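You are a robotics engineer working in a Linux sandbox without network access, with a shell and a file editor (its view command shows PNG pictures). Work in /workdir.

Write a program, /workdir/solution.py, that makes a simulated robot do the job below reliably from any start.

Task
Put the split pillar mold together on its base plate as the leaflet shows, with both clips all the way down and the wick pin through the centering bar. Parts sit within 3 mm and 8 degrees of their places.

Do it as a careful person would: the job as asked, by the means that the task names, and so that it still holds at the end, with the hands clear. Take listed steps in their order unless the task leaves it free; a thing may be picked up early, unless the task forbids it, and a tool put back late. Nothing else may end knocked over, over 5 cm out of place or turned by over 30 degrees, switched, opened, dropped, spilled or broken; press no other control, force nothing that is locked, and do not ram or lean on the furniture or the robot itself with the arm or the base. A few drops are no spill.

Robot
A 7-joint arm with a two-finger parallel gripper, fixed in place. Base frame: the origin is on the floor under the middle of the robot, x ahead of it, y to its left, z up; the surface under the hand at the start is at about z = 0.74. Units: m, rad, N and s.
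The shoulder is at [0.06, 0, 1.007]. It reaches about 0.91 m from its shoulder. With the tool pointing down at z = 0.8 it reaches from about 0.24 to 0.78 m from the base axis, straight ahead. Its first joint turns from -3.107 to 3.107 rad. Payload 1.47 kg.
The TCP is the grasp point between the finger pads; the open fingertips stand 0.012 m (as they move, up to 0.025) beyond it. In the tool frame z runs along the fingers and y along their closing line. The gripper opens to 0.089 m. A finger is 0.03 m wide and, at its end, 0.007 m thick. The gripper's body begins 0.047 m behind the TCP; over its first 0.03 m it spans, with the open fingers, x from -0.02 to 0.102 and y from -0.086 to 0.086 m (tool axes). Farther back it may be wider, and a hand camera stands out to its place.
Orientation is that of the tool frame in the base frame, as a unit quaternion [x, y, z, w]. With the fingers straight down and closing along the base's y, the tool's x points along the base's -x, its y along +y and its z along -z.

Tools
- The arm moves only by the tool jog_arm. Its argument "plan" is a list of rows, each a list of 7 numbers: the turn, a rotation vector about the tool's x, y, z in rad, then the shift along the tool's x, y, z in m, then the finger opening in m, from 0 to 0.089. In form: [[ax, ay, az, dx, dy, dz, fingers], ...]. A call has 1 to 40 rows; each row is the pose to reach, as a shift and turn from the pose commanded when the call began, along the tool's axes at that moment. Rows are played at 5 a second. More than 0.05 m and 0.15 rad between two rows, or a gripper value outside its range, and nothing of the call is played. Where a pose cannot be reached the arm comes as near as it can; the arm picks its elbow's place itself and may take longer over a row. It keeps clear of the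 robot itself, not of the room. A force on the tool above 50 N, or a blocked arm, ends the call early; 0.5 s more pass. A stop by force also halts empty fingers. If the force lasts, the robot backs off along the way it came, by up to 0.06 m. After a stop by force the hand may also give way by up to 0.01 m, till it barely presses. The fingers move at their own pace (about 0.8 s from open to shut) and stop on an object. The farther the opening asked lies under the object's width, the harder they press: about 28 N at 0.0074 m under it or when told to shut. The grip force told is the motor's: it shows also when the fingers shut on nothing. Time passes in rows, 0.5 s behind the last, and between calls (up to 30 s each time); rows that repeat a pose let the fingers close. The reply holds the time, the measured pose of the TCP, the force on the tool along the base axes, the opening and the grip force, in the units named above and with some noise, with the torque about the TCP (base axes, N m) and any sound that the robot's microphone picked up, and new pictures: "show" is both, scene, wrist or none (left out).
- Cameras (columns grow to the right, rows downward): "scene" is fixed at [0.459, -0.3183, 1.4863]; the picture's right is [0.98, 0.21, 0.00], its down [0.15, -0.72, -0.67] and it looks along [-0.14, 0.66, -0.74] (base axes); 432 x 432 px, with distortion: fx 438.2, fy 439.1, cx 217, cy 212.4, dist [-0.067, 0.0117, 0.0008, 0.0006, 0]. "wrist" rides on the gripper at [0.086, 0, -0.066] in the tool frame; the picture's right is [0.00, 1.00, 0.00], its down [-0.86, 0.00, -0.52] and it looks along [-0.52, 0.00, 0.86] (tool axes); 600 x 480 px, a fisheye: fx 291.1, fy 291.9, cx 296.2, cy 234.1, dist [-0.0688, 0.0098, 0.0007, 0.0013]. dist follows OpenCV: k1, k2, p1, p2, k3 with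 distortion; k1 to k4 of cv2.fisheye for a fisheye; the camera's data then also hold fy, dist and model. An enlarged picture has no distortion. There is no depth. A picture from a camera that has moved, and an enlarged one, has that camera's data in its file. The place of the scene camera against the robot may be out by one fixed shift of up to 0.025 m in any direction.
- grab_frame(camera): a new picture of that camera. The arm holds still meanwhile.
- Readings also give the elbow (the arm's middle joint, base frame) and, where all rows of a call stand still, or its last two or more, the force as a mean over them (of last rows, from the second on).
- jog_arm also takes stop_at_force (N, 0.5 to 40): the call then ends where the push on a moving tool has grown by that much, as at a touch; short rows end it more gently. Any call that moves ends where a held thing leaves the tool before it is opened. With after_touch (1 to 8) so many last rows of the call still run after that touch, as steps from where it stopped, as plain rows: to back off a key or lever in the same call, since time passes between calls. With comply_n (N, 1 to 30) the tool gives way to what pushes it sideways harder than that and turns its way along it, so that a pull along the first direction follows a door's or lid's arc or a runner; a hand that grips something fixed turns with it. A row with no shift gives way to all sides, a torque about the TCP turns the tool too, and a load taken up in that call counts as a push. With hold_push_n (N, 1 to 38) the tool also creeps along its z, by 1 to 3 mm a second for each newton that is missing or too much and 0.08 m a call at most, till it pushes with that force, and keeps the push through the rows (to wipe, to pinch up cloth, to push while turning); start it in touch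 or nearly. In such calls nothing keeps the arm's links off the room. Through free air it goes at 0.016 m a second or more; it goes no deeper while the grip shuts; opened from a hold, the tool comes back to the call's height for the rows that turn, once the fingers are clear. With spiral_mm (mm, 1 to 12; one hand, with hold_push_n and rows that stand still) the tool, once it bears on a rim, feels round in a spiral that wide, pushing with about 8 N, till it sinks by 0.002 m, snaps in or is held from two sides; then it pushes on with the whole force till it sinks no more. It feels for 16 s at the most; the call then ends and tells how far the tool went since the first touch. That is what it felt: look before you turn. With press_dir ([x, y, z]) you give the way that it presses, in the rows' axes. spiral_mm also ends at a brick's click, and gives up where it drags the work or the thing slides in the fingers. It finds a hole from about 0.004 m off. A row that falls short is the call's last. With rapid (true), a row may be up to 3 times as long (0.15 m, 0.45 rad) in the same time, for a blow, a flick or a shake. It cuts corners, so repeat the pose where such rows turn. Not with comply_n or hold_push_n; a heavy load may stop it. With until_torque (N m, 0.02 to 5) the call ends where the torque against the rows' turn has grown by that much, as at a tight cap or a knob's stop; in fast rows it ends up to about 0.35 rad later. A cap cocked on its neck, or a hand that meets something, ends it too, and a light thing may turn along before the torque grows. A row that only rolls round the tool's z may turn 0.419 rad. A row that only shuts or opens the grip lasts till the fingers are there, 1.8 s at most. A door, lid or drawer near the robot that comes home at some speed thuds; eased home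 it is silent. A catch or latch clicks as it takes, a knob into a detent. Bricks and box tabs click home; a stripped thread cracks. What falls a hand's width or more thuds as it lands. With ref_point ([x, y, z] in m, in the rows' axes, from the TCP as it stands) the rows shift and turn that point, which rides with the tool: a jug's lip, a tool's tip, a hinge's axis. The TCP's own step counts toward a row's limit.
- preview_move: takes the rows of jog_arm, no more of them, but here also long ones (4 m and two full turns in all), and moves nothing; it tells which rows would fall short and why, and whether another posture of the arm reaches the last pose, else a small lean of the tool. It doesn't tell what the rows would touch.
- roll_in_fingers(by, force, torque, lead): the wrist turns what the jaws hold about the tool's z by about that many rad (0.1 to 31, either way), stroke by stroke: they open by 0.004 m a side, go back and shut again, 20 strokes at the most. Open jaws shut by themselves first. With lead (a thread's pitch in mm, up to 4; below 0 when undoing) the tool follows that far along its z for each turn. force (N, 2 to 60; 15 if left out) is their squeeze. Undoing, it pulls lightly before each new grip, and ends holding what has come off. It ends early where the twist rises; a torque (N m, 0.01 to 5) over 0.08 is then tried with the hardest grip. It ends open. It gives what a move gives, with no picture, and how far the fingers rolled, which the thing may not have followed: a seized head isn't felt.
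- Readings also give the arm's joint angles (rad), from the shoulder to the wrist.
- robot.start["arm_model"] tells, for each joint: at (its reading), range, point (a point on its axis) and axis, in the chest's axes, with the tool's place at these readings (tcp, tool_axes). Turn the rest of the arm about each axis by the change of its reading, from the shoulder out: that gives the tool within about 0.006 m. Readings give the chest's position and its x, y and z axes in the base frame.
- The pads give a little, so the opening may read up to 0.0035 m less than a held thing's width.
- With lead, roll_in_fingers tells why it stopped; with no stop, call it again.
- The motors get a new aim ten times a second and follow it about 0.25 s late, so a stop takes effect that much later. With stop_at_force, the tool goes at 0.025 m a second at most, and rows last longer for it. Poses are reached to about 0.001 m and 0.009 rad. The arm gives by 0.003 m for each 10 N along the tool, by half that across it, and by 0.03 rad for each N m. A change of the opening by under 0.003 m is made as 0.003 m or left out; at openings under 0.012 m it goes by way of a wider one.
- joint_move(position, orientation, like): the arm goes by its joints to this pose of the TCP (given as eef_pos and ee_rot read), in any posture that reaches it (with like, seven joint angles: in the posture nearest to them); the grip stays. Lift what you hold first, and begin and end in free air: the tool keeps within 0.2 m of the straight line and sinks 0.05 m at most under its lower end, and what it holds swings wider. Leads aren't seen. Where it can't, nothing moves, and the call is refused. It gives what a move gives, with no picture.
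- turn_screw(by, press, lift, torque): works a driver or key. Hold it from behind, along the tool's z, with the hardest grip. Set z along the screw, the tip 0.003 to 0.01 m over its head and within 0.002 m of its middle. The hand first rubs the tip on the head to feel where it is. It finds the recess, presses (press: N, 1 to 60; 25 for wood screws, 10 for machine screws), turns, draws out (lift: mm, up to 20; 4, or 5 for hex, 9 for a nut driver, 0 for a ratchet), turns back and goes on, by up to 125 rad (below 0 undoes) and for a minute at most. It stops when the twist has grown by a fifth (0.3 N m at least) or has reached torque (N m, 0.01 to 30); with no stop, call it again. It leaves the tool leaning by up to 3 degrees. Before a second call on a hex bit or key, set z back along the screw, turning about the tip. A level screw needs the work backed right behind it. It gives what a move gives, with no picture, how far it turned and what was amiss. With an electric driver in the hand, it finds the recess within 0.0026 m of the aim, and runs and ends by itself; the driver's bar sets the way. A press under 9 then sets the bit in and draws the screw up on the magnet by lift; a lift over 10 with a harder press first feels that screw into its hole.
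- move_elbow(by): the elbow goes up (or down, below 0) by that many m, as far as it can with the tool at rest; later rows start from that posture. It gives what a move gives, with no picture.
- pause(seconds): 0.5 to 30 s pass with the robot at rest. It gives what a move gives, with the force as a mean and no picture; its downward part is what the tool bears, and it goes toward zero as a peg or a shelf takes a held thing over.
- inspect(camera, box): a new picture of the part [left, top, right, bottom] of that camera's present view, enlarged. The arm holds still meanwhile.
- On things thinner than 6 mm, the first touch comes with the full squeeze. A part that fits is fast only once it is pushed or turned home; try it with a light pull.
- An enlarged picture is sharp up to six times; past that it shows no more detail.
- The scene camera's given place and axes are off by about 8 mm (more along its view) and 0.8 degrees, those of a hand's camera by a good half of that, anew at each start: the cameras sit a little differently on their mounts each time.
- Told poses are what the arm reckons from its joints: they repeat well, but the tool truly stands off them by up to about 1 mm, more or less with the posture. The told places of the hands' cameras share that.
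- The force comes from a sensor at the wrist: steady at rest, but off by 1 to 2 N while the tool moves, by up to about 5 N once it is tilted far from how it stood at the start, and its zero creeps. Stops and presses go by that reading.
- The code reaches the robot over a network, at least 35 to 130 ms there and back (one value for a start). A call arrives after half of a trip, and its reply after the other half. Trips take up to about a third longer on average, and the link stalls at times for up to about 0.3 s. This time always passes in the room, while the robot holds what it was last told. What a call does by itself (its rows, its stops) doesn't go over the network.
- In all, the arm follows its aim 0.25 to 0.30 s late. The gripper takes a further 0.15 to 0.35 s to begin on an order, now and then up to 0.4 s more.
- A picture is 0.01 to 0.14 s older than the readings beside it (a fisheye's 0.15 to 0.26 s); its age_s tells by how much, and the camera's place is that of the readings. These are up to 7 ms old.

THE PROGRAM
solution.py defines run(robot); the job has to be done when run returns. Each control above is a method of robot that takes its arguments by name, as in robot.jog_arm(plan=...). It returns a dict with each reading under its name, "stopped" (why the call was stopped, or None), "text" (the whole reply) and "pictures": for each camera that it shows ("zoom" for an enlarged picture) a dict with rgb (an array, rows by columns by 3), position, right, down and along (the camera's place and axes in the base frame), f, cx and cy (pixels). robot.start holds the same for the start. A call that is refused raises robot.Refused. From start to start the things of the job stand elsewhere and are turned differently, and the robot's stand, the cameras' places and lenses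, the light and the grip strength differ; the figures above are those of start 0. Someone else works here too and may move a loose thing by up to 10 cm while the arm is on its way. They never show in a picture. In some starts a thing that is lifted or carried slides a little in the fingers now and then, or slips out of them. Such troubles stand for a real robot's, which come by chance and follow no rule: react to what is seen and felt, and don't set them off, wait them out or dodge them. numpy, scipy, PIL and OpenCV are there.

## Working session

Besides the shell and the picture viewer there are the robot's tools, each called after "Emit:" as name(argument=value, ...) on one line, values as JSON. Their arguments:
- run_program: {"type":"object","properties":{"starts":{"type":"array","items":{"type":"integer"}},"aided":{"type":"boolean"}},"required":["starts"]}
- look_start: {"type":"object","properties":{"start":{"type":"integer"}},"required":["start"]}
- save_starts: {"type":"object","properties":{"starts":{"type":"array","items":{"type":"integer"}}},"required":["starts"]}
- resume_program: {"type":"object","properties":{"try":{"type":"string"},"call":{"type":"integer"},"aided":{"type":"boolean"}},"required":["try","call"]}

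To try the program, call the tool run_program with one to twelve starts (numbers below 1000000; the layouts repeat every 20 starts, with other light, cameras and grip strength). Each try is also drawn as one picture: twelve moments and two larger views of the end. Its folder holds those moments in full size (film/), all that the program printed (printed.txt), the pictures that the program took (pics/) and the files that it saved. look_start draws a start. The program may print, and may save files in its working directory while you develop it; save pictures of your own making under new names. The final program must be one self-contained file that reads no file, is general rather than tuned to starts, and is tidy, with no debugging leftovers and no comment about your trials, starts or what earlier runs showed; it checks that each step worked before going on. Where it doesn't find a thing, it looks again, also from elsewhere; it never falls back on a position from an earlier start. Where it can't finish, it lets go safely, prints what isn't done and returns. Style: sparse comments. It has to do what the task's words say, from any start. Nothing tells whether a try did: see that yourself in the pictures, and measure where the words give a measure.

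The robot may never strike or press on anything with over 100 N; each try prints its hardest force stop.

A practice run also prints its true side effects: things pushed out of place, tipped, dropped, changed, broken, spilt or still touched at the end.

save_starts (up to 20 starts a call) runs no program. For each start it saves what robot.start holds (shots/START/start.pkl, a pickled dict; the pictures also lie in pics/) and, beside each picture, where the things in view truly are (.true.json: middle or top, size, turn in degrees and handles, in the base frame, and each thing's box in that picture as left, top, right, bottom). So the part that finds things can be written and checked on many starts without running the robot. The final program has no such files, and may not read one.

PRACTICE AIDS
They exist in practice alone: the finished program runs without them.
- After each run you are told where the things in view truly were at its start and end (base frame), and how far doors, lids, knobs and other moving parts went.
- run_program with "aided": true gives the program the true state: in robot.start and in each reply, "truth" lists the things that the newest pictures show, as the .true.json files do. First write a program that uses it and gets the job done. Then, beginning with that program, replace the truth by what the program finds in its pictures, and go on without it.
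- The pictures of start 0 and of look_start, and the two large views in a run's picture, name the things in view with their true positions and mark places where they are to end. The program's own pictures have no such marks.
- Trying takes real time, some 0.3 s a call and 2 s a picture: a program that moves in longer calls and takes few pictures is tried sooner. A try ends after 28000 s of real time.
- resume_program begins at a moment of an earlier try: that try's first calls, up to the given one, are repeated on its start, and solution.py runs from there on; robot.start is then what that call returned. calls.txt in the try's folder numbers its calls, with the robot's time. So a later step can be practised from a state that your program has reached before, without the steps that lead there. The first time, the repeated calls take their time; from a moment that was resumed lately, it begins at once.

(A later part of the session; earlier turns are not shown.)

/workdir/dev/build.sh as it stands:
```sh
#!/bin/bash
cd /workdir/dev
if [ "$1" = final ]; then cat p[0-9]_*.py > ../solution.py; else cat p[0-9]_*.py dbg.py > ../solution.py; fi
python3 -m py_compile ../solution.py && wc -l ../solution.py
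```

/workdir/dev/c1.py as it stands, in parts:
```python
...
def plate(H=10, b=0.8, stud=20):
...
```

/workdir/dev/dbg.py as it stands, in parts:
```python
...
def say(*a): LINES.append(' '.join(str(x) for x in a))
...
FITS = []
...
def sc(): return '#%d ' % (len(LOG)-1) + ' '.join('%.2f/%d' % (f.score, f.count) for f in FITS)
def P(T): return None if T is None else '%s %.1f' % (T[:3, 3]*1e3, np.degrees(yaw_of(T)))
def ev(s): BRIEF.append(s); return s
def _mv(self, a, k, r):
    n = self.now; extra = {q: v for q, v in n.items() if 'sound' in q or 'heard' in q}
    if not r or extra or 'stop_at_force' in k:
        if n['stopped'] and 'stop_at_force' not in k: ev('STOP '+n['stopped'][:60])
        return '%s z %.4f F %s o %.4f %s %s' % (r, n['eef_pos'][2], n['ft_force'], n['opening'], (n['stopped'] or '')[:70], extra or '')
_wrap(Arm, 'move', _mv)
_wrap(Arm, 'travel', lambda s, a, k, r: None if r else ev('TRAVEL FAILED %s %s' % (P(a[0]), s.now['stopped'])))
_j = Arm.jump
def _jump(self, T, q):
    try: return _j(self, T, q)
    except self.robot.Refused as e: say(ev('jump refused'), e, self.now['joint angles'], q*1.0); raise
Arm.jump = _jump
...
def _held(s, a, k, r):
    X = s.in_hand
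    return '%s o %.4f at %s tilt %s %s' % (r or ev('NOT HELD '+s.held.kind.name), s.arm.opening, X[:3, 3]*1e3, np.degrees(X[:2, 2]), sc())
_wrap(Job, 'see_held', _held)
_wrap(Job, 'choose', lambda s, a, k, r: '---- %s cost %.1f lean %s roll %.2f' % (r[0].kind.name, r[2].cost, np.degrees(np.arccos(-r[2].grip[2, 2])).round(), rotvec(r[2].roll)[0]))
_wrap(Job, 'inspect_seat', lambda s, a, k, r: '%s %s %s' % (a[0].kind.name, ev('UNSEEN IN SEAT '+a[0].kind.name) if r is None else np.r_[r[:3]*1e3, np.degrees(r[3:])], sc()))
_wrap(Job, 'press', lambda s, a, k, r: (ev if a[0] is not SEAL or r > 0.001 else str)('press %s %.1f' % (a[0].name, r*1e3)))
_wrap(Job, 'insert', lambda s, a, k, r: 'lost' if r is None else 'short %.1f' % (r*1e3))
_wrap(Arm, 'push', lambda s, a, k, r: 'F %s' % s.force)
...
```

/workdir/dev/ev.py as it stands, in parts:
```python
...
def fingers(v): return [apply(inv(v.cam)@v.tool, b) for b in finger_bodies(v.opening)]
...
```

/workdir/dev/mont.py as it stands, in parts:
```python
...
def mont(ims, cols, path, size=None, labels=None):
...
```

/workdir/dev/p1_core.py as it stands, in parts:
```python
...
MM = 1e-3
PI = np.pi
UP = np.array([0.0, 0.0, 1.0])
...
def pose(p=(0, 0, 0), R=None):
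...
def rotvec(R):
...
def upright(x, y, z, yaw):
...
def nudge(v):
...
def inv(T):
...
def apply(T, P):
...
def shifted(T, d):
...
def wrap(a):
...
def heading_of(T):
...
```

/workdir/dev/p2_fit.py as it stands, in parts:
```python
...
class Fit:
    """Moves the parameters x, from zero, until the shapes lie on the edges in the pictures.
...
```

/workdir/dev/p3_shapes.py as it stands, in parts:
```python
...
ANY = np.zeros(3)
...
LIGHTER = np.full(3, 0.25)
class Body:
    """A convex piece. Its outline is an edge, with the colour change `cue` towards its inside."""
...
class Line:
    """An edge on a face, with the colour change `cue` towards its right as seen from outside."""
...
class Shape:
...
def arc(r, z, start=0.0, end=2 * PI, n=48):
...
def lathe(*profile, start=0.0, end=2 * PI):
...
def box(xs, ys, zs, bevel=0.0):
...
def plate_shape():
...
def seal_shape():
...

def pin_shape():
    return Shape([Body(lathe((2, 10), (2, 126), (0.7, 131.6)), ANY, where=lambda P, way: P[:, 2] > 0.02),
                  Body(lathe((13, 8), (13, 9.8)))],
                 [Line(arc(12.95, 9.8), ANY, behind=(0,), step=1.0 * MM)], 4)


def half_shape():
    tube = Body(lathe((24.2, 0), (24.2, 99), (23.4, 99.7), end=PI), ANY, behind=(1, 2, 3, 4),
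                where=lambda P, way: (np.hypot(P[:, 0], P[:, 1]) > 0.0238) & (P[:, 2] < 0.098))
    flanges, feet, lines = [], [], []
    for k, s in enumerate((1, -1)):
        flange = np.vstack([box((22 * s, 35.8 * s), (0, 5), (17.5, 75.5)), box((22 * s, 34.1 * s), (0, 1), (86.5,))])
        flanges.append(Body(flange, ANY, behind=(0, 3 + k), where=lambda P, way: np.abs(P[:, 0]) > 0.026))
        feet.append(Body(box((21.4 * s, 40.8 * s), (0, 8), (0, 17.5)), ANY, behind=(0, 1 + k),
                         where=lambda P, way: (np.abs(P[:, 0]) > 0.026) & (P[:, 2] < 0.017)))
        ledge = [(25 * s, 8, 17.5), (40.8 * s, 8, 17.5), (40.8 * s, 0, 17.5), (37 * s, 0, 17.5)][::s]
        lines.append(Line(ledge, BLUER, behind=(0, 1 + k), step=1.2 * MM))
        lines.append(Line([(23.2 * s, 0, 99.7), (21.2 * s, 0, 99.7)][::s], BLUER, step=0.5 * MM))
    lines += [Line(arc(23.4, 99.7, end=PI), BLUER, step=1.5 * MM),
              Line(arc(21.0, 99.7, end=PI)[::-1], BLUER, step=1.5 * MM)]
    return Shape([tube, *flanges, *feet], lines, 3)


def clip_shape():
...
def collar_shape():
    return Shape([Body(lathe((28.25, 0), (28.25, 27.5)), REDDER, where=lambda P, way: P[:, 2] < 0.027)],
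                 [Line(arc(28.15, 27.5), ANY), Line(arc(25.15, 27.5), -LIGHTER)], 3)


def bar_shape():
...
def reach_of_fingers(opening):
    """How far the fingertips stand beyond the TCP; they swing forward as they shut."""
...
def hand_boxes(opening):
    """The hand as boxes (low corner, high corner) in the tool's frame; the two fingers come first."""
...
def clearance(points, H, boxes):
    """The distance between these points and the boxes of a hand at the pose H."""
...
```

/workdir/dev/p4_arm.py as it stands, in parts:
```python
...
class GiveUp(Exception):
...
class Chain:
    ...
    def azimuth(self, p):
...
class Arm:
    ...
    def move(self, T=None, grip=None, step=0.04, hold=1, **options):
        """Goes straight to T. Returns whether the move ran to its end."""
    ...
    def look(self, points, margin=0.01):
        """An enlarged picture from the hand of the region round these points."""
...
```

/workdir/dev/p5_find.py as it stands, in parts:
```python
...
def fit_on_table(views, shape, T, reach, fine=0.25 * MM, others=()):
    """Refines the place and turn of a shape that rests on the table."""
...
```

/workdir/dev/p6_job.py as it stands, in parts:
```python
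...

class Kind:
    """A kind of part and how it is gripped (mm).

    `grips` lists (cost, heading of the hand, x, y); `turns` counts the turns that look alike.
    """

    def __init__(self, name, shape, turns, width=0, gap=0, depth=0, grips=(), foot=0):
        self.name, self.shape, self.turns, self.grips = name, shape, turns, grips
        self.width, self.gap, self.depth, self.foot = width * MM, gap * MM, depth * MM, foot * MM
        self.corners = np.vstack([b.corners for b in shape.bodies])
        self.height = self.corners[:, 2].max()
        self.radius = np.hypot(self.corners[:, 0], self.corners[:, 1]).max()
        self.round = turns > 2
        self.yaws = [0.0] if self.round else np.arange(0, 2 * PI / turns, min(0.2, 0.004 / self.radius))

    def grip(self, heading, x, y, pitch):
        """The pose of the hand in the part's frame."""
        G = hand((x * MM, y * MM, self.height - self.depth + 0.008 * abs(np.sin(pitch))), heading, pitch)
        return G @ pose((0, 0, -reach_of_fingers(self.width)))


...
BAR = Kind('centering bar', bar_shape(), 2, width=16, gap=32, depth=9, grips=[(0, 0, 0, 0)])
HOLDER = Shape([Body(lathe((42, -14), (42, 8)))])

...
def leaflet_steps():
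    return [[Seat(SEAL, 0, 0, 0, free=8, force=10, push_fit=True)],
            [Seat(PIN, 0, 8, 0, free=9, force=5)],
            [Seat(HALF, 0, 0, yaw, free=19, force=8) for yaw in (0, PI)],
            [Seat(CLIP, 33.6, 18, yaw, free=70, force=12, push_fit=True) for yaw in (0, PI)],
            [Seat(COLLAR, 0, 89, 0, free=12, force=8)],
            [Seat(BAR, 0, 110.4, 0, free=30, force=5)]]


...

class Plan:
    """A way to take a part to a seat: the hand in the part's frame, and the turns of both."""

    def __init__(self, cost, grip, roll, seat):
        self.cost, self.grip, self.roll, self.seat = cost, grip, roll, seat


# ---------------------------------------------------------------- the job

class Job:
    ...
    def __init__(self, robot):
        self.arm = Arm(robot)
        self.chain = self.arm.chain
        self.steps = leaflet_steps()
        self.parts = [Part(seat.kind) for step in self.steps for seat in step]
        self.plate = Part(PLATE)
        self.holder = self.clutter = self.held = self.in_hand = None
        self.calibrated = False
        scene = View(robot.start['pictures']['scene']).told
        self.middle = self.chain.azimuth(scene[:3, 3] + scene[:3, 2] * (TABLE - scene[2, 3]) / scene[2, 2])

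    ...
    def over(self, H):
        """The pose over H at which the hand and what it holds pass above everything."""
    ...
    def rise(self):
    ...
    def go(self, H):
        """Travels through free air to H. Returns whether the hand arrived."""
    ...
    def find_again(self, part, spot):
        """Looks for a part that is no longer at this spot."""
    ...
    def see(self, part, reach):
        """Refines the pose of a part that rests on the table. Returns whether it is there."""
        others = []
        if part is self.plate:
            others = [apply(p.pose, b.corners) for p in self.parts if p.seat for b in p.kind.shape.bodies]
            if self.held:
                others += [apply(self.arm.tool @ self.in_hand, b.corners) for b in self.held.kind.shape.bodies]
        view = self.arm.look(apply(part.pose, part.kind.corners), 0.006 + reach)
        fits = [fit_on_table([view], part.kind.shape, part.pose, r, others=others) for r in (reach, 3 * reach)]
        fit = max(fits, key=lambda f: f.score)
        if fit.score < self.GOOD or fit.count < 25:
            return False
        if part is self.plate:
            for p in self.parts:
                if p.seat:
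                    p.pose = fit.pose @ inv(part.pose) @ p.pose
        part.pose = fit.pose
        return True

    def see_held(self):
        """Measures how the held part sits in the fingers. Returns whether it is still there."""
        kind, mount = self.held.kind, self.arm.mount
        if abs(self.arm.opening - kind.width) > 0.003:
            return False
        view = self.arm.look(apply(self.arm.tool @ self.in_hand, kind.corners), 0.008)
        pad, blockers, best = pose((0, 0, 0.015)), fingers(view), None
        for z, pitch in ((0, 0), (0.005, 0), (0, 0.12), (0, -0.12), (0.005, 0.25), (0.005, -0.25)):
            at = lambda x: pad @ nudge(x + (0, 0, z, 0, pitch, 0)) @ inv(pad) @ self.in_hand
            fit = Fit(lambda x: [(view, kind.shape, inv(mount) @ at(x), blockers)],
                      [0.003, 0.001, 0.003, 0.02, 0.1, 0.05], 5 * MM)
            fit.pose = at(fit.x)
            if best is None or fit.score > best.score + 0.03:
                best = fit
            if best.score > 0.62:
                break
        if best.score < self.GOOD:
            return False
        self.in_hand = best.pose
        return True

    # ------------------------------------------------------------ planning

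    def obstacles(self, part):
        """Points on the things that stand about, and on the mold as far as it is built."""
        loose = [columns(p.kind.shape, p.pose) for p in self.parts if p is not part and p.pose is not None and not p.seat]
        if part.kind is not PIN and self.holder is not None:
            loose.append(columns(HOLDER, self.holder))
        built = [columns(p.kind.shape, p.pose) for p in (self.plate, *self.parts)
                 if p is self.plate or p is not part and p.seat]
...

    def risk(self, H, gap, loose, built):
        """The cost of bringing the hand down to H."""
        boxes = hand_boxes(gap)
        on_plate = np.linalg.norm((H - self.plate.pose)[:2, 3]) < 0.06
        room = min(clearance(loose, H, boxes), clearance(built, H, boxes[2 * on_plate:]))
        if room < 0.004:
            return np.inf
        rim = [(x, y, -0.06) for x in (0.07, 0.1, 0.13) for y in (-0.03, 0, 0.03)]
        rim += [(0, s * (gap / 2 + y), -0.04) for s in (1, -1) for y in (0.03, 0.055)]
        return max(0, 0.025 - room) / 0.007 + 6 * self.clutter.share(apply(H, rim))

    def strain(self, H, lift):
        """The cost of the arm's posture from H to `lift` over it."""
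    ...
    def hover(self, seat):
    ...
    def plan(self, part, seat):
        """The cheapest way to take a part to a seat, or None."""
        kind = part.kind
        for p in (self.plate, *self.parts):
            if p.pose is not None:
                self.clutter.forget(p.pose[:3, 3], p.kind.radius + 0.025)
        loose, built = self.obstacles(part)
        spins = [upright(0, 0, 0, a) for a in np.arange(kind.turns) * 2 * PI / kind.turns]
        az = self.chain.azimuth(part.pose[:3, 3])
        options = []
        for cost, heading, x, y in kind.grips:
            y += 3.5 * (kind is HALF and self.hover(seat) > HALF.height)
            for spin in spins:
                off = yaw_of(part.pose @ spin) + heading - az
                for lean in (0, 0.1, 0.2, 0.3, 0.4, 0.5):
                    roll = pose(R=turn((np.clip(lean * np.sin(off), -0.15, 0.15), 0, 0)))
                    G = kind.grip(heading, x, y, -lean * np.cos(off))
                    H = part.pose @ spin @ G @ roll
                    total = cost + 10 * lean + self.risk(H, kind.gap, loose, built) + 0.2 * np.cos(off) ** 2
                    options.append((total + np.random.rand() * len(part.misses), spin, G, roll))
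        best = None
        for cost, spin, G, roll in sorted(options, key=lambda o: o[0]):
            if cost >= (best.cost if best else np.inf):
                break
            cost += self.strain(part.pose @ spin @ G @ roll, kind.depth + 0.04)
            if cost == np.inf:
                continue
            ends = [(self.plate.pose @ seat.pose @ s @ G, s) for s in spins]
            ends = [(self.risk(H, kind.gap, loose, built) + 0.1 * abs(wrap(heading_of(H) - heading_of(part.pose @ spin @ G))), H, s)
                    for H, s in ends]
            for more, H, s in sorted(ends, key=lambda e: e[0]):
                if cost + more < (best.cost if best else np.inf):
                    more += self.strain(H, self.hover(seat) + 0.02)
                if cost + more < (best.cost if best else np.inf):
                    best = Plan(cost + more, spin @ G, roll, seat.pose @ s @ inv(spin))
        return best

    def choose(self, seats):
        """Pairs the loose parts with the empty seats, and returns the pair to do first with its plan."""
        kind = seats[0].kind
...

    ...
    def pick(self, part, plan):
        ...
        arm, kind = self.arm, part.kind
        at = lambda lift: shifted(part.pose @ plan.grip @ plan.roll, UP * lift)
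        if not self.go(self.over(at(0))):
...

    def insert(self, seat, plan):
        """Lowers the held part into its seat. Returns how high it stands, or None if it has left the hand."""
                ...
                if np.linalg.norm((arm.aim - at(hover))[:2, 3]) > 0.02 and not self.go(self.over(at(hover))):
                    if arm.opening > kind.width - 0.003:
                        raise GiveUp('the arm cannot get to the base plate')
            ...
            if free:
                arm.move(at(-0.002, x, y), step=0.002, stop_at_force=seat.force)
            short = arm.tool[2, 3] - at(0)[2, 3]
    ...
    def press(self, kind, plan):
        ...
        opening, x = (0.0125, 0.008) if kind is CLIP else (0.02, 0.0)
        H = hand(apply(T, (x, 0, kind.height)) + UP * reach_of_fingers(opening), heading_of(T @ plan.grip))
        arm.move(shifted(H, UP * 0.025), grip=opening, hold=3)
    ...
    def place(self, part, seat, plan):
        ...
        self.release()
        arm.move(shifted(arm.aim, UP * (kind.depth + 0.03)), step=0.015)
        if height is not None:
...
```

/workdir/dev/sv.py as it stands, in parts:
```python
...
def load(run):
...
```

View /workdir/view/b.png

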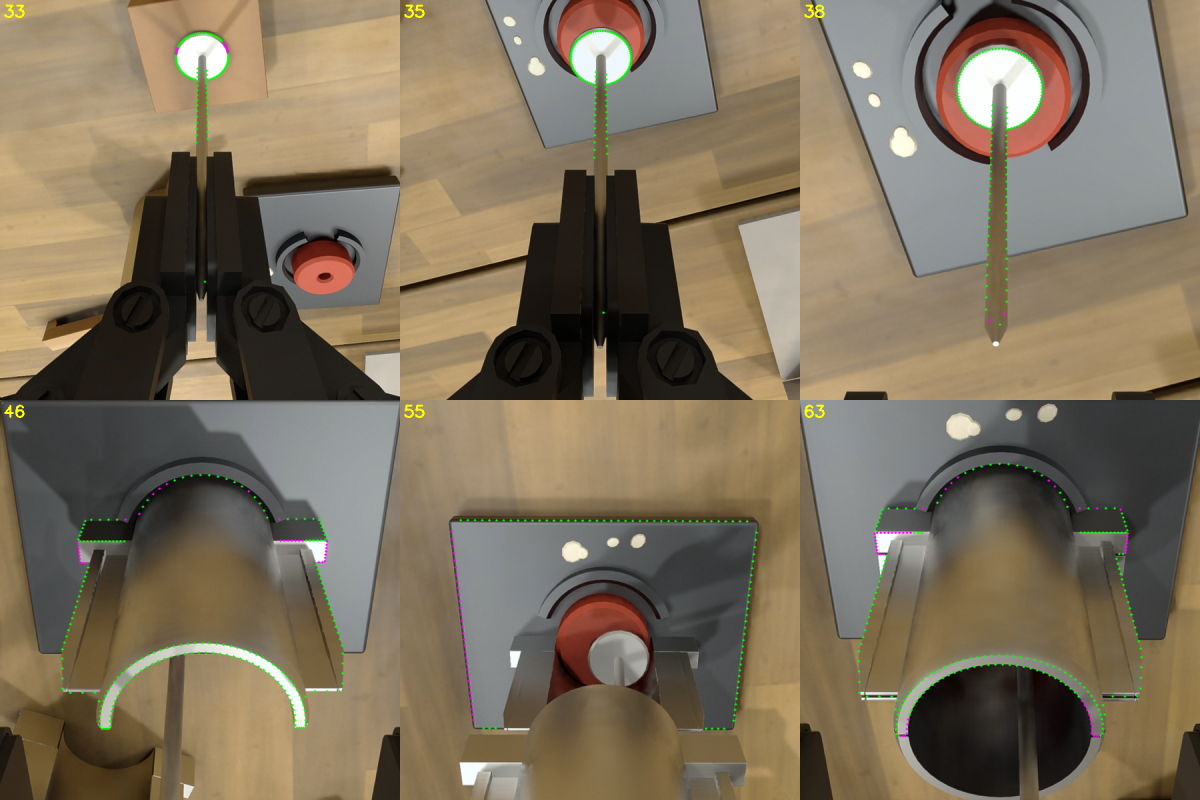

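View /workdir/view/a.png

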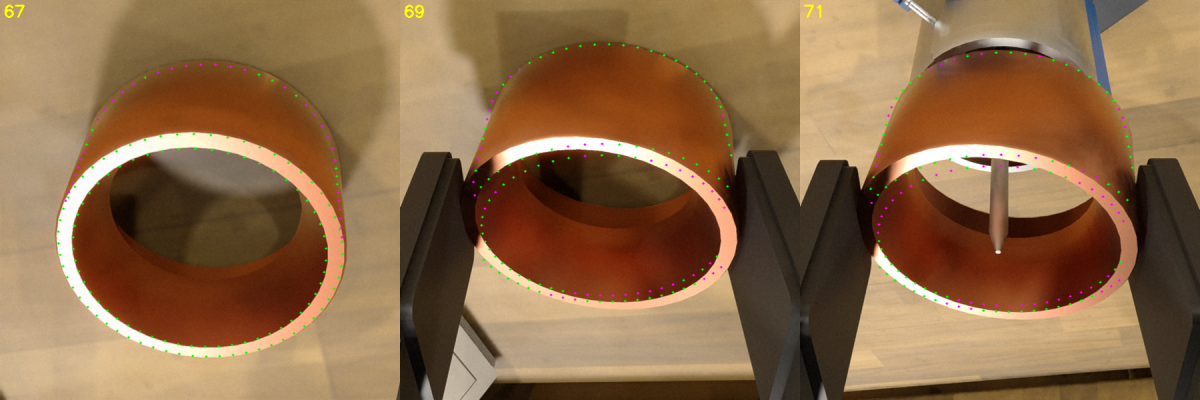

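```bash
cd /workdir/dev; cat > e5.py <<'E'
from sv import *
V=load('020_start49'); W=load('020_start55'); U=load('020_start57')
def crop(v, pad=1.5):
    s,uv,h=max(v.marks,key=lambda m:m[0]); uv=uv[-60:]
    c=(uv.min(0)+uv.max(0))/2; r=np.ptp(uv,axis=0).max()/2*pad; k=200/r
    M=np.array([[k,0,200-k*c[0]],[0,k,200-k*c[1]]]); im=cv2.warpAffine(v.rgb,M,(400,400),flags=cv2.INTER_CUBIC)
    for p in uv[::3]: cv2.circle(im,tuple(((p-c)*k+200).round().astype(int).tolist()),1,(0,255,0),-1)
    return im
print(V[33].rgb.shape, V[33].f)
ims=[crop(V[32]),crop(V[35]),crop(V[38]),crop(U[29]),W[44].rgb,W[49].rgb]
mont(ims,3,'/workdir/view/a.png',(400,400))
E
python3 e5.py
```

```text
(600, 600, 3) [616.9 616.9]
```

View /workdir/view/a.png

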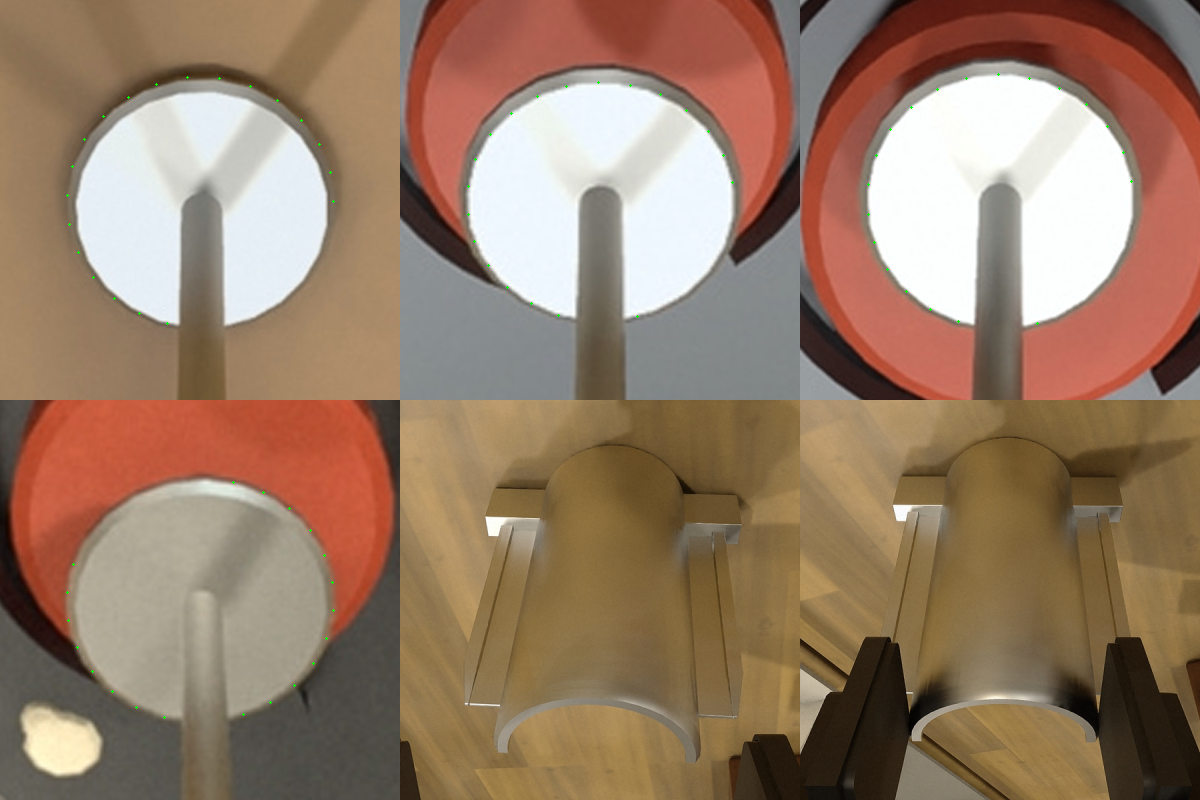

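```bash
cd /workdir; grep "see base\|calib" runs/020_start49/trace.txt | cut -c1-100 | head -24; grep -n " 18[4-9]\.\| 19[01]\." runs/020_start55/calls.txt; cat > solution.py <<'E'
def run(robot):
    r = robot.start; print(r['eef_pos'], r['ee_rot'], r['ft_force'], r['opening'])
    for o in (0.056, 0.052, 0.049, 0.045, 0.04, 0):
        r = robot.jog_arm(plan=[[0,0,0,0,0,0,o]]*2, show='wrist' if o in (0.056, 0.049, 0) else 'none'); print(o, r['eef_pos'], r['ft_force'], r['opening'], r['finger_force'], r['stopped'])
E
```

```text
   23 calibrate [ 3.7 -4.4  2.2 -0.2 -2.2 -3.5  4.1  6.2 -0.9] #18 0.71/1120
   95 see base plate True [ 611.7 -310.3  740. ] 85.8 #28 0.70/110 0.70/110
  130 see base plate True [ 611.8 -310.   740. ] 85.8 #29 0.67/160 0.67/160
  155 see base plate True [ 611.3 -309.7  740. ] 85.8 #36 0.66/141 0.66/141
  164 see base plate True [ 611.3 -310.   740. ] 85.7 #37 0.65/144 0.65/144
  184 see base plate True [ 611.2 -309.8  740. ] 85.8 #44 0.68/106 0.68/106
  193 see base plate True [ 611.1 -309.9  740. ] 85.8 #45 0.51/141 0.51/141
  217 see base plate True [ 611.8 -309.8  740. ] 85.8 #52 0.75/103 0.75/103
  235 see base plate True [ 611.3 -309.1  740. ] 85.7 #55 0.66/110 0.66/110
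  253 see base plate True [ 611.6 -310.   740. ] 85.8 #58 0.77/110 0.77/110
  270 see base plate True [ 611.3 -309.6  740. ] 85.7 #61 0.73/111 0.73/111
  287 see base plate True [ 611.3 -310.   740. ] 85.8 #62 0.67/109 0.67/109
  309 see base plate True [ 610.9 -310.3  740. ] 85.9 #69 0.81/115 0.81/115
  349 see base plate True [ 611.3 -310.1  740. ] 85.9 #70 0.79/119 0.79/119
  374 see base plate True [ 611.5 -310.4  740. ] 85.8 #77 0.78/115 0.78/115
  414 see base plate True [ 611.8 -310.1  740. ] 85.7 #78 0.75/119 0.75/119
  438 see base plate True [ 611.7 -310.   740. ] 85.8 #85 0.80/110 0.80/110
  447 see base plate True [ 611.5 -310.   740. ] 85.7 #86 0.77/110 0.77/110
  467 see base plate True [ 611.2 -309.9  740. ] 85.9 #93 0.78/111 0.78/111
  472 see base plate True [ 611.7 -310.   740. ] 85.8 #96 0.78/109 0.78/109
  478 see base plate True [ 611.2 -310.   740. ] 85.8 #99 0.79/110 0.79/110
  484 see base plate True [ 611.2 -310.   740. ] 85.8 #102 0.76/111 0.76/111
  490 see base plate True [ 610.9 -309.8  740. ] 85.8 #105 0.77/111 0.77/111
  496 see base plate True [ 611.4 -309.8  740. ] 85.8 #108 0.78/110 0.78/110
145:145 184.0 s jog_arm
146:146 184.1 s inspect
147:147 185.9 s jog_arm
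148:148 185.9 s inspect
149:149 187.1 s jog_arm
150:150 188.9 s jog_arm
151:151 191.2 s jog_arm
```

Emit:
resume_program(try="020_start55", call=150)

```text
start 55: the program ran to its end; ended at 197 s after 6 calls; force stops 0; side effects: pm half is still touched; picture: runs/021_start55/film.png
truly, at the start (base frame, m): mold base plate middle [0.479, 0.384, 0.75], turned 43.0 degrees; mold seal middle [0.347, 0.345, 0.748], turned -172.0 degrees; wick pin middle [0.623, 0.268, 0.82], turned -82.0 degrees; mold half middle [0.496, 0.526, 0.79], turned -21.0 degrees; mold half middle [0.777, 0.283, 0.79], turned 125.0 degrees; mold clip middle [0.535, 0.304, 0.769], turned -83.0 degrees; mold clip middle [0.371, 0.625, 0.769], turned 131.0 degrees; pouring collar middle [0.192, 0.658, 0.754], turned 91.0 degrees; centering bar middle [0.622, 0.131, 0.748], turned 18.0 degrees; wick pin holder middle [0.623, 0.268, 0.751], turned -82.0 degrees
truly, at the end (base frame, m): mold base plate middle [0.479, 0.384, 0.75], turned 43.0 degrees; wick pin middle [0.479, 0.384, 0.827], turned -81.0 degrees; mold half middle [0.471, 0.393, 0.803], turned 43.0 degrees; mold half middle [0.779, 0.282, 0.791], turned 123.0 degrees; mold clip middle [0.535, 0.304, 0.769], turned -83.0 degrees; mold clip middle [0.371, 0.625, 0.769], turned 131.0 degrees; pouring collar middle [0.192, 0.658, 0.754], turned 91.0 degrees; centering bar middle [0.622, 0.131, 0.748], turned 18.0 degrees; wick pin holder middle [0.623, 0.268, 0.751], turned -82.0 degrees; sample candle pair middle [0.841, 0.53, 0.834], turned 135.0 degrees; carousel leaflet middle [1.153, 0.275, 0.873], turned 45.0 degrees; orange wax cube middle [1.047, 0.573, 0.753], turned 148.0 degrees
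[0.7702, 0.2777, 0.8529] [-0.298, 0.943, 0.01, 0.147] [0.0, 0.2, 0.4] 0.0619
0.056 [0.7702, 0.2776, 0.853] [0.2, 0.3, 0.5] 0.056 0.0 None
0.052 [0.7702, 0.2777, 0.853] [0.0, 0.3, 0.5] 0.052 0.5 None
0.049 [0.7702, 0.2778, 0.853] [0.0, 0.4, 0.6] 0.0491 0.1 None
0.045 [0.7706, 0.2775, 0.855] [0.0, -0.2, 2.9] 0.0472 15.1 None
0.04 [0.7703, 0.2773, 0.8553] [0.2, -0.1, 3.0] 0.0468 26.4 None
0 [0.7703, 0.2773, 0.8553] [0.3, -0.2, 3.1] 0.0468 27.1 None
```

```bash
cd /workdir/dev; cat > e6.py <<'E'
# measure pin disc edges from views with known pose
from sv import *
for run,n in (('020_start49',32),('020_start57',26),('020_start43',28),('012_start12',28)):
    v=load(run)[n]
    L=[l for l in open(glob.glob(f'/workdir/runs/{run}*/trace.txt')[0]) if f'#{n} ' in l][0]
    p=np.array(L[L.index('[')+1:L.index(']')].split(),float)*MM
    out=[]
    for z in (9.0,9.5,10.0):
      best=[]
      for r in np.arange(11.5,13.6,0.1):
        sh=Shape([],[Line(arc(r,z),ANY,step=1*MM)])
        f=fit_on_table([v],sh,pose(p),0.6*MM,0.12*MM); best.append(f.score)
      out.append(best)
    print(run, ' '.join('%.1f:%.2f'%(r,s) for r,s in zip(np.arange(11.5,13.6,0.1),out[2])))
E
python3 e6.py
```

```text
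020_start49 11.5:0.26 11.6:0.27 11.7:0.30 11.8:0.33 11.9:0.37 12.0:0.44 12.1:0.74 12.2:0.84 12.3:0.81 12.4:0.77 12.5:0.46 12.6:0.51 12.7:0.60 12.8:0.64 12.9:0.61 13.0:0.59 13.1:0.57 13.2:0.30 13.3:0.30 13.4:0.35 13.5:0.41
020_start57 11.5:0.20 11.6:0.23 11.7:0.25 11.8:0.30 11.9:0.34 12.0:0.26 12.1:0.63 12.2:0.72 12.3:0.69 12.4:0.39 12.5:0.44 12.6:0.50 12.7:0.58 12.8:0.63 12.9:0.61 13.0:0.50 13.1:0.45 13.2:0.30 13.3:0.28 13.4:0.34 13.5:0.27
020_start43 11.5:0.16 11.6:0.18 11.7:0.19 11.8:0.22 11.9:0.32 12.0:0.44 12.1:0.61 12.2:0.65 12.3:0.64 12.4:0.40 12.5:0.44 12.6:0.50 12.7:0.59 12.8:0.64 12.9:0.64 13.0:0.58 13.1:0.54 13.2:0.53 13.3:0.33 13.4:0.36 13.5:0.33
012_start12 11.5:0.23 11.6:0.25 11.7:0.27 11.8:0.32 11.9:0.38 12.0:0.50 12.1:0.70 12.2:0.81 12.3:0.78 12.4:0.43 12.5:0.47 12.6:0.52 12.7:0.59 12.8:0.58 12.9:0.56 13.0:0.54 13.1:0.26 13.2:0.36 13.3:0.35 13.4:0.43 13.5:0.41
```

```bash
cd /workdir/dev; python3 - <<'E'
s=open('p3_shapes.py').read()
old=s[s.index("def pin_shape"):s.index("def half_shape")]
new='''def pin_shape():
    return Shape([Body(lathe((2, 10), (2, 126), (0.7, 131.6)), ANY, where=lambda P, way: P[:, 2] > 0.02),
                  Body(lathe((13, 8), (13, 10)))],
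                 [Line(arc(12.22, 10), ANY, behind=(0,), step=1.5 * MM), Line(arc(12.93, 9.2), ANY, behind=(0,), step=1.5 * MM),
                  Line(arc(0.7, 131.6), LIGHTER, step=0.5 * MM)], 4)


'''
s=s.replace(old,new)
s=s.replace("[Line(arc(28.15, 27.5), ANY), Line(arc(25.15, 27.5), -LIGHTER)], 3)","[Line(arc(28.15, 27.5), ANY, step=2.5 * MM), Line(arc(25.15, 27.5), -LIGHTER, step=2.5 * MM)], 4)")
open('p3_shapes.py','w').write(s)

s=open('p6_job.py').read()
old=s[s.index("class Kind:"):s.index("HOLDER = ")]
new='''class Grip:
    """Two faces to take a part by (mm): the point between them, the hand's heading, their distance,
    the opening on the way in, and where the point lies on the pad (along it and from its tip)."""

    def __init__(self, point, heading, width, gap, pad, cost=0):
        self.point, self.pad = np.array(point) * MM, np.array(pad) * MM
        self.heading, self.width, self.gap, self.cost = heading, width * MM, gap * MM, cost

    def hand(self, pitch, inset=0.0):
        """The pose of the hand in the part's frame."""
        x = self.pad[0] + inset * np.sign(self.pad[0]) if self.pad[0] else -0.008 * np.clip(pitch / 0.2, -1, 1)
        return hand(self.point, self.heading, pitch) @ pose((-x, 0, self.pad[1] - reach_of_fingers(self.width)))


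class Kind:
    """A kind of part; `turns` counts its turns about the upright that look alike."""

    def __init__(self, name, shape, turns, grips=(), foot=0):
        self.name, self.shape, self.turns, self.grips, self.foot = name, shape, turns, grips, foot * MM
        self.corners = np.vstack([b.corners for b in shape.bodies])
        self.height = self.corners[:, 2].max()
        self.radius = np.hypot(self.corners[:, 0], self.corners[:, 1]).max()
        self.round = turns > 2
        self.yaws = [0.0] if self.round else np.arange(0, 2 * PI / turns, min(0.2, 0.004 / self.radius))


PLATE = Kind('base plate', plate_shape(), 2)
SEAL = Kind('seal', seal_shape(), 24, [Grip((0, 0, 12), 0, 39, 56, (0, 4))])
PIN = Kind('wick pin', pin_shape(), 24, [Grip((0, 0, 112), 0, 4, 26, (0, 15))], foot=14)
HALF = Kind('half', half_shape(), 1, [Grip((0, 1, 94), -PI / 2, 48.5, 62, (-11, 5.5)),
                                      Grip((0, 1, 94), PI / 2, 48.5, 62, (11, 5.5), cost=2)])
CLIP = Kind('clip', clip_shape(), 1, [Grip((0, 0, 49), PI, 17.5, 32, (-8, 9)),
                                      Grip((0, 0, 49), 0, 17.5, 32, (10, 9), cost=4)])
COLLAR = Kind('collar', collar_shape(), 24, [Grip((0, 0, 21.5), 0, 56.5, 72, (0, 6))])
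BAR = Kind('centering bar', bar_shape(), 2, [Grip((0, 0, 12.5), 0, 16, 32, (0, 4.8))])
'''
s=s.replace(old,new)
old=s[s.index("class Plan:"):s.index("# ---------------------------------------------------------------- the job")]
new='''class Plan:
    """A way to take a part to a seat: the grip, the hand in the part's frame, and the part on the plate."""

    def __init__(self, cost, grip, hand, seat):
        self.cost, self.grip, self.hand, self.seat = cost, grip, hand, seat


'''
s=s.replace(old,new)
s=s.replace("self.holder = self.clutter = self.held = self.in_hand = None","self.holder = self.clutter = self.held = self.grip = self.in_hand = self.bias = None")
s=s.replace("""        if fit.score < self.GOOD or fit.count < 25:
            return False""","""        expected = np.linalg.norm(fit.x[:2]) < 0.003
        if fit.score < (0.75 if expected else 1) * self.GOOD or fit.count < 25:
            return False""")
old=s[s.index("    def see_held(self"):s.index("    # ------------------------------------------------------------ planning")]
new='''    def see_held(self, standing=False):
        """Measures how the held part sits in the fingers. Returns whether it is still there.

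        One picture tells the distance badly; its bias is learnt while the part still stands on its support.
        """
        arm, kind = self.arm, self.held.kind
        if abs(arm.opening - self.grip.width) > (0.0015 if standing else 0.003):
            return False
        view = arm.look(apply(arm.tool @ self.in_hand, kind.corners), 0.008)
        pad = inv(arm.tool) @ upright(*apply(arm.tool, (0, 0, 0.015)), heading_of(arm.tool))
        ray = apply(inv(arm.mount) @ self.in_hand, kind.corners.mean(0))
        ray /= np.linalg.norm(ray)
        if standing:
            self.bias, play, slides = 0.0, [0.002, 0.002, 0.0002, 0.01, 0.004, 0.08, 0.002], [(0, 0)]
        else:
            play = [0.0003, 0.0003, 0.003, 0.01, 0.005 if kind is PIN else 0.04, 0.02, 0.0015]
            slides = [(0, 0), (-0.006, 0), (0, 0.12), (0, -0.12), (-0.005, 0.25), (-0.005, -0.25)]
        blockers, best = fingers(view), None
        for z, pitch in slides:
            at = lambda x: pad @ nudge(x[:6] + (0, 0, z, 0, pitch, 0)) @ inv(pad) @ self.in_hand
            seen = lambda x: shifted(inv(arm.mount) @ at(x), ray * (self.bias + x[6]))
            fit = Fit(lambda x: [(view, kind.shape, seen(x), blockers)], play, 4 * MM)
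            fit.pose = at(fit.x)
            if best is None or fit.score > best.score + 0.05:
                best = fit
            if best.score > 0.55:
                break
        if best.score > 0.75 * self.GOOD:
            self.in_hand = best.pose
            self.bias += best.x[6] * standing
        return best.score > 0.75 * self.GOOD or not standing

'''
s=s.replace(old,new)
s=s.replace("""        if room < 0.004:
            return np.inf
""","""        if room < 0.004:
            return np.inf
        room *= on_plate and clearance(built, H, hand_boxes(grip.width)[:2]) > 0.001 or not on_plate
""").replace("def risk(self, H, gap, loose, built):","def risk(self, H, grip, loose, built):").replace("        boxes = hand_boxes(gap)\n","        boxes = hand_boxes(grip.gap)\n").replace("(gap / 2 + y)","(grip.gap / 2 + y)")
old=s[s.index("        az = self.chain.azimuth(part.pose[:3, 3])\n        options"):s.index("    def choose(")]
new='''        az = self.chain.azimuth(part.pose[:3, 3])
        inset = 0.0035 * (self.hover(seat) > HALF.height)
        options = []
        for grip in kind.grips:
            for pitch in (0, 0.1, -0.1, 0.2, -0.2, 0.3, -0.3, 0.4, 0.5):
                G = grip.hand(pitch, inset)
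                for spin in spins:
                    H = part.pose @ spin @ G
                    cost = grip.cost + 10 * abs(pitch) + self.risk(H, grip, loose, built) + 0.2 * np.cos(heading_of(H) - az) ** 2
                    options.append((cost + np.random.rand() * len(part.misses), grip, spin, G))
        best = None
        for cost, grip, spin, G in sorted(options, key=lambda o: o[0]):
            if cost >= (best.cost if best else np.inf):
                break
            H0 = part.pose @ spin @ G
            cost += self.strain(H0, 0.06)
            if cost == np.inf:
                continue
            ends = [(self.plate.pose @ seat.pose @ s @ G, s) for s in spins]
            ends = [(self.risk(H, grip, loose, built) + 0.1 * abs(wrap(heading_of(H) - heading_of(H0))), H, s) for H, s in ends]
            for more, H, s in sorted(ends, key=lambda e: e[0]):
                if cost + more < (best.cost if best else np.inf):
                    more += self.strain(H, self.hover(seat) + 0.02)
                if cost + more < (best.cost if best else np.inf):
                    best = Plan(cost + more, grip, spin @ G, seat.pose @ s @ inv(spin))
        return best

'''
s=s.replace(old,new)
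old=s[s.index("        at = lambda lift: shifted(part.pose @ plan.grip"):s.index("    def insert(")]
new='''        at = lambda lift: shifted(part.pose @ plan.hand, UP * lift)
        depth = self.depth(part.pose @ plan.hand, part)
        if not self.go(self.over(at(0))):
            raise GiveUp(f'the arm cannot get to the {kind.name}')
        arm.move(at(depth + 0.04), grip=plan.grip.gap, hold=2)
        there = self.see(part, 4 * MM)
        there = there and arm.move(at(depth + 0.012), step=0.01, hold=2) and self.see(part, 2 * MM)
        there = there and arm.move(at(depth + 0.008)) and arm.move(at(0), step=0.004, stop_at_force=6)
        if there:
            arm.move(grip=0, hold=3)
            self.held, self.grip, self.in_hand = part, plan.grip, inv(arm.tool) @ part.pose
            if self.see_held(standing=True):
                arm.move(shifted(arm.aim, UP * 0.02), step=0.005)
                self.rise()
                return True
            self.release()
        arm.move(shifted(arm.aim, UP * (depth + 0.02)), step=0.01)
        part.misses.append(part.pose)
        self.find_again(part, part.pose[:3, 3])
        return False

    def depth(self, H, part):
        """How far the fingers of the hand at H reach below the top of a part."""
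        tips = apply(H, box((-15, 15), (0,), (25,)) * MM)
        return apply(part.pose, part.kind.corners)[:, 2].max() - tips[:, 2].min()

    def release(self):
        self.held.pose = self.arm.tool @ self.in_hand
        self.arm.move(grip=self.grip.gap, hold=3)
        self.held = None

'''
s=s.replace(old,new)
s=s.replace("if arm.opening > kind.width - 0.003:","if arm.opening > plan.grip.width - 0.003:")
s=s.replace("arm.move(at(-0.002, x, y), step=0.002, stop_at_force=seat.force)","arm.move(at(-0.008, x, y), step=0.002, stop_at_force=seat.force)")
s=s.replace("heading_of(T @ plan.grip))","heading_of(T @ plan.hand))")
s=s.replace("arm.move(shifted(arm.aim, UP * (kind.depth + 0.03)), step=0.015)","arm.move(shifted(arm.aim, UP * (self.depth(arm.aim, part) + 0.03)), step=0.015)")
s=s.replace("free=8, force=10, push_fit","free=8, force=5, push_fit").replace("free=19, force=8","free=19, force=6").replace("free=70, force=12","free=70, force=8").replace("free=12, force=8","free=12, force=6")
open('p6_job.py','w').write(s)
s=open('dbg.py').read()
s=s.replace("""'---- %s cost %.1f lean %s roll %.2f' % (r[0].kind.name, r[2].cost, np.degrees(np.arccos(-r[2].grip[2, 2])).round(), rotvec(r[2].roll)[0]))""","""'---- %s cost %.1f lean %s' % (r[0].kind.name, r[2].cost, np.degrees(np.arccos(np.clip(-r[2].hand[2, 2], -1, 1))).round()))""")
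s=s.replace("""'%s o %.4f at %s tilt %s %s' % (r or ev('NOT HELD '+s.held.kind.name), s.arm.opening, X[:3, 3]*1e3, np.degrees(X[:2, 2]), sc())""","""'%s o %.4f at %s tilt %s bias %.1f %s' % (r or ev('NOT HELD '+s.held.kind.name), s.arm.opening, X[:3, 3]*1e3, np.degrees(X[:2, 2]), 1e3*(s.bias if k else FITS[0].x[6] if FITS and len(FITS[0].x) == 7 else 0), sc())""")
s=s.replace("""lambda s, a, k, r: None if r else ev('TRAVEL FAILED %s %s' % (P(a[0]), s.now['stopped'])))""","""lambda s, a, k, r: None if r else ev('TRAVEL FAILED') + ' %s %s' % (P(a[0]), s.now['stopped']))""").replace("say(ev('jump refused'), e,","say('jump refused', e,")
s=s.replace("""ev('STOP '+n['stopped'][:60])""","""ev('STOP %.0fs ' % n['clock'] + n['stopped'][17:50])""")
s=s.replace("""'lost' if r is None else 'short %.1f' % (r*1e3))""","""'lost' if r is None else (ev if abs(r) > 0.0015 and a[0].kind is not SEAL else str)('%s short %.1f' % (a[0].kind.name, r*1e3)))""")
open('dbg.py','w').write(s)
E
./build.sh; grep -n "kind.depth\|kind.gap\|kind.width\|plan.roll" p6_job.py
```

```text
1320 ../solution.py
```

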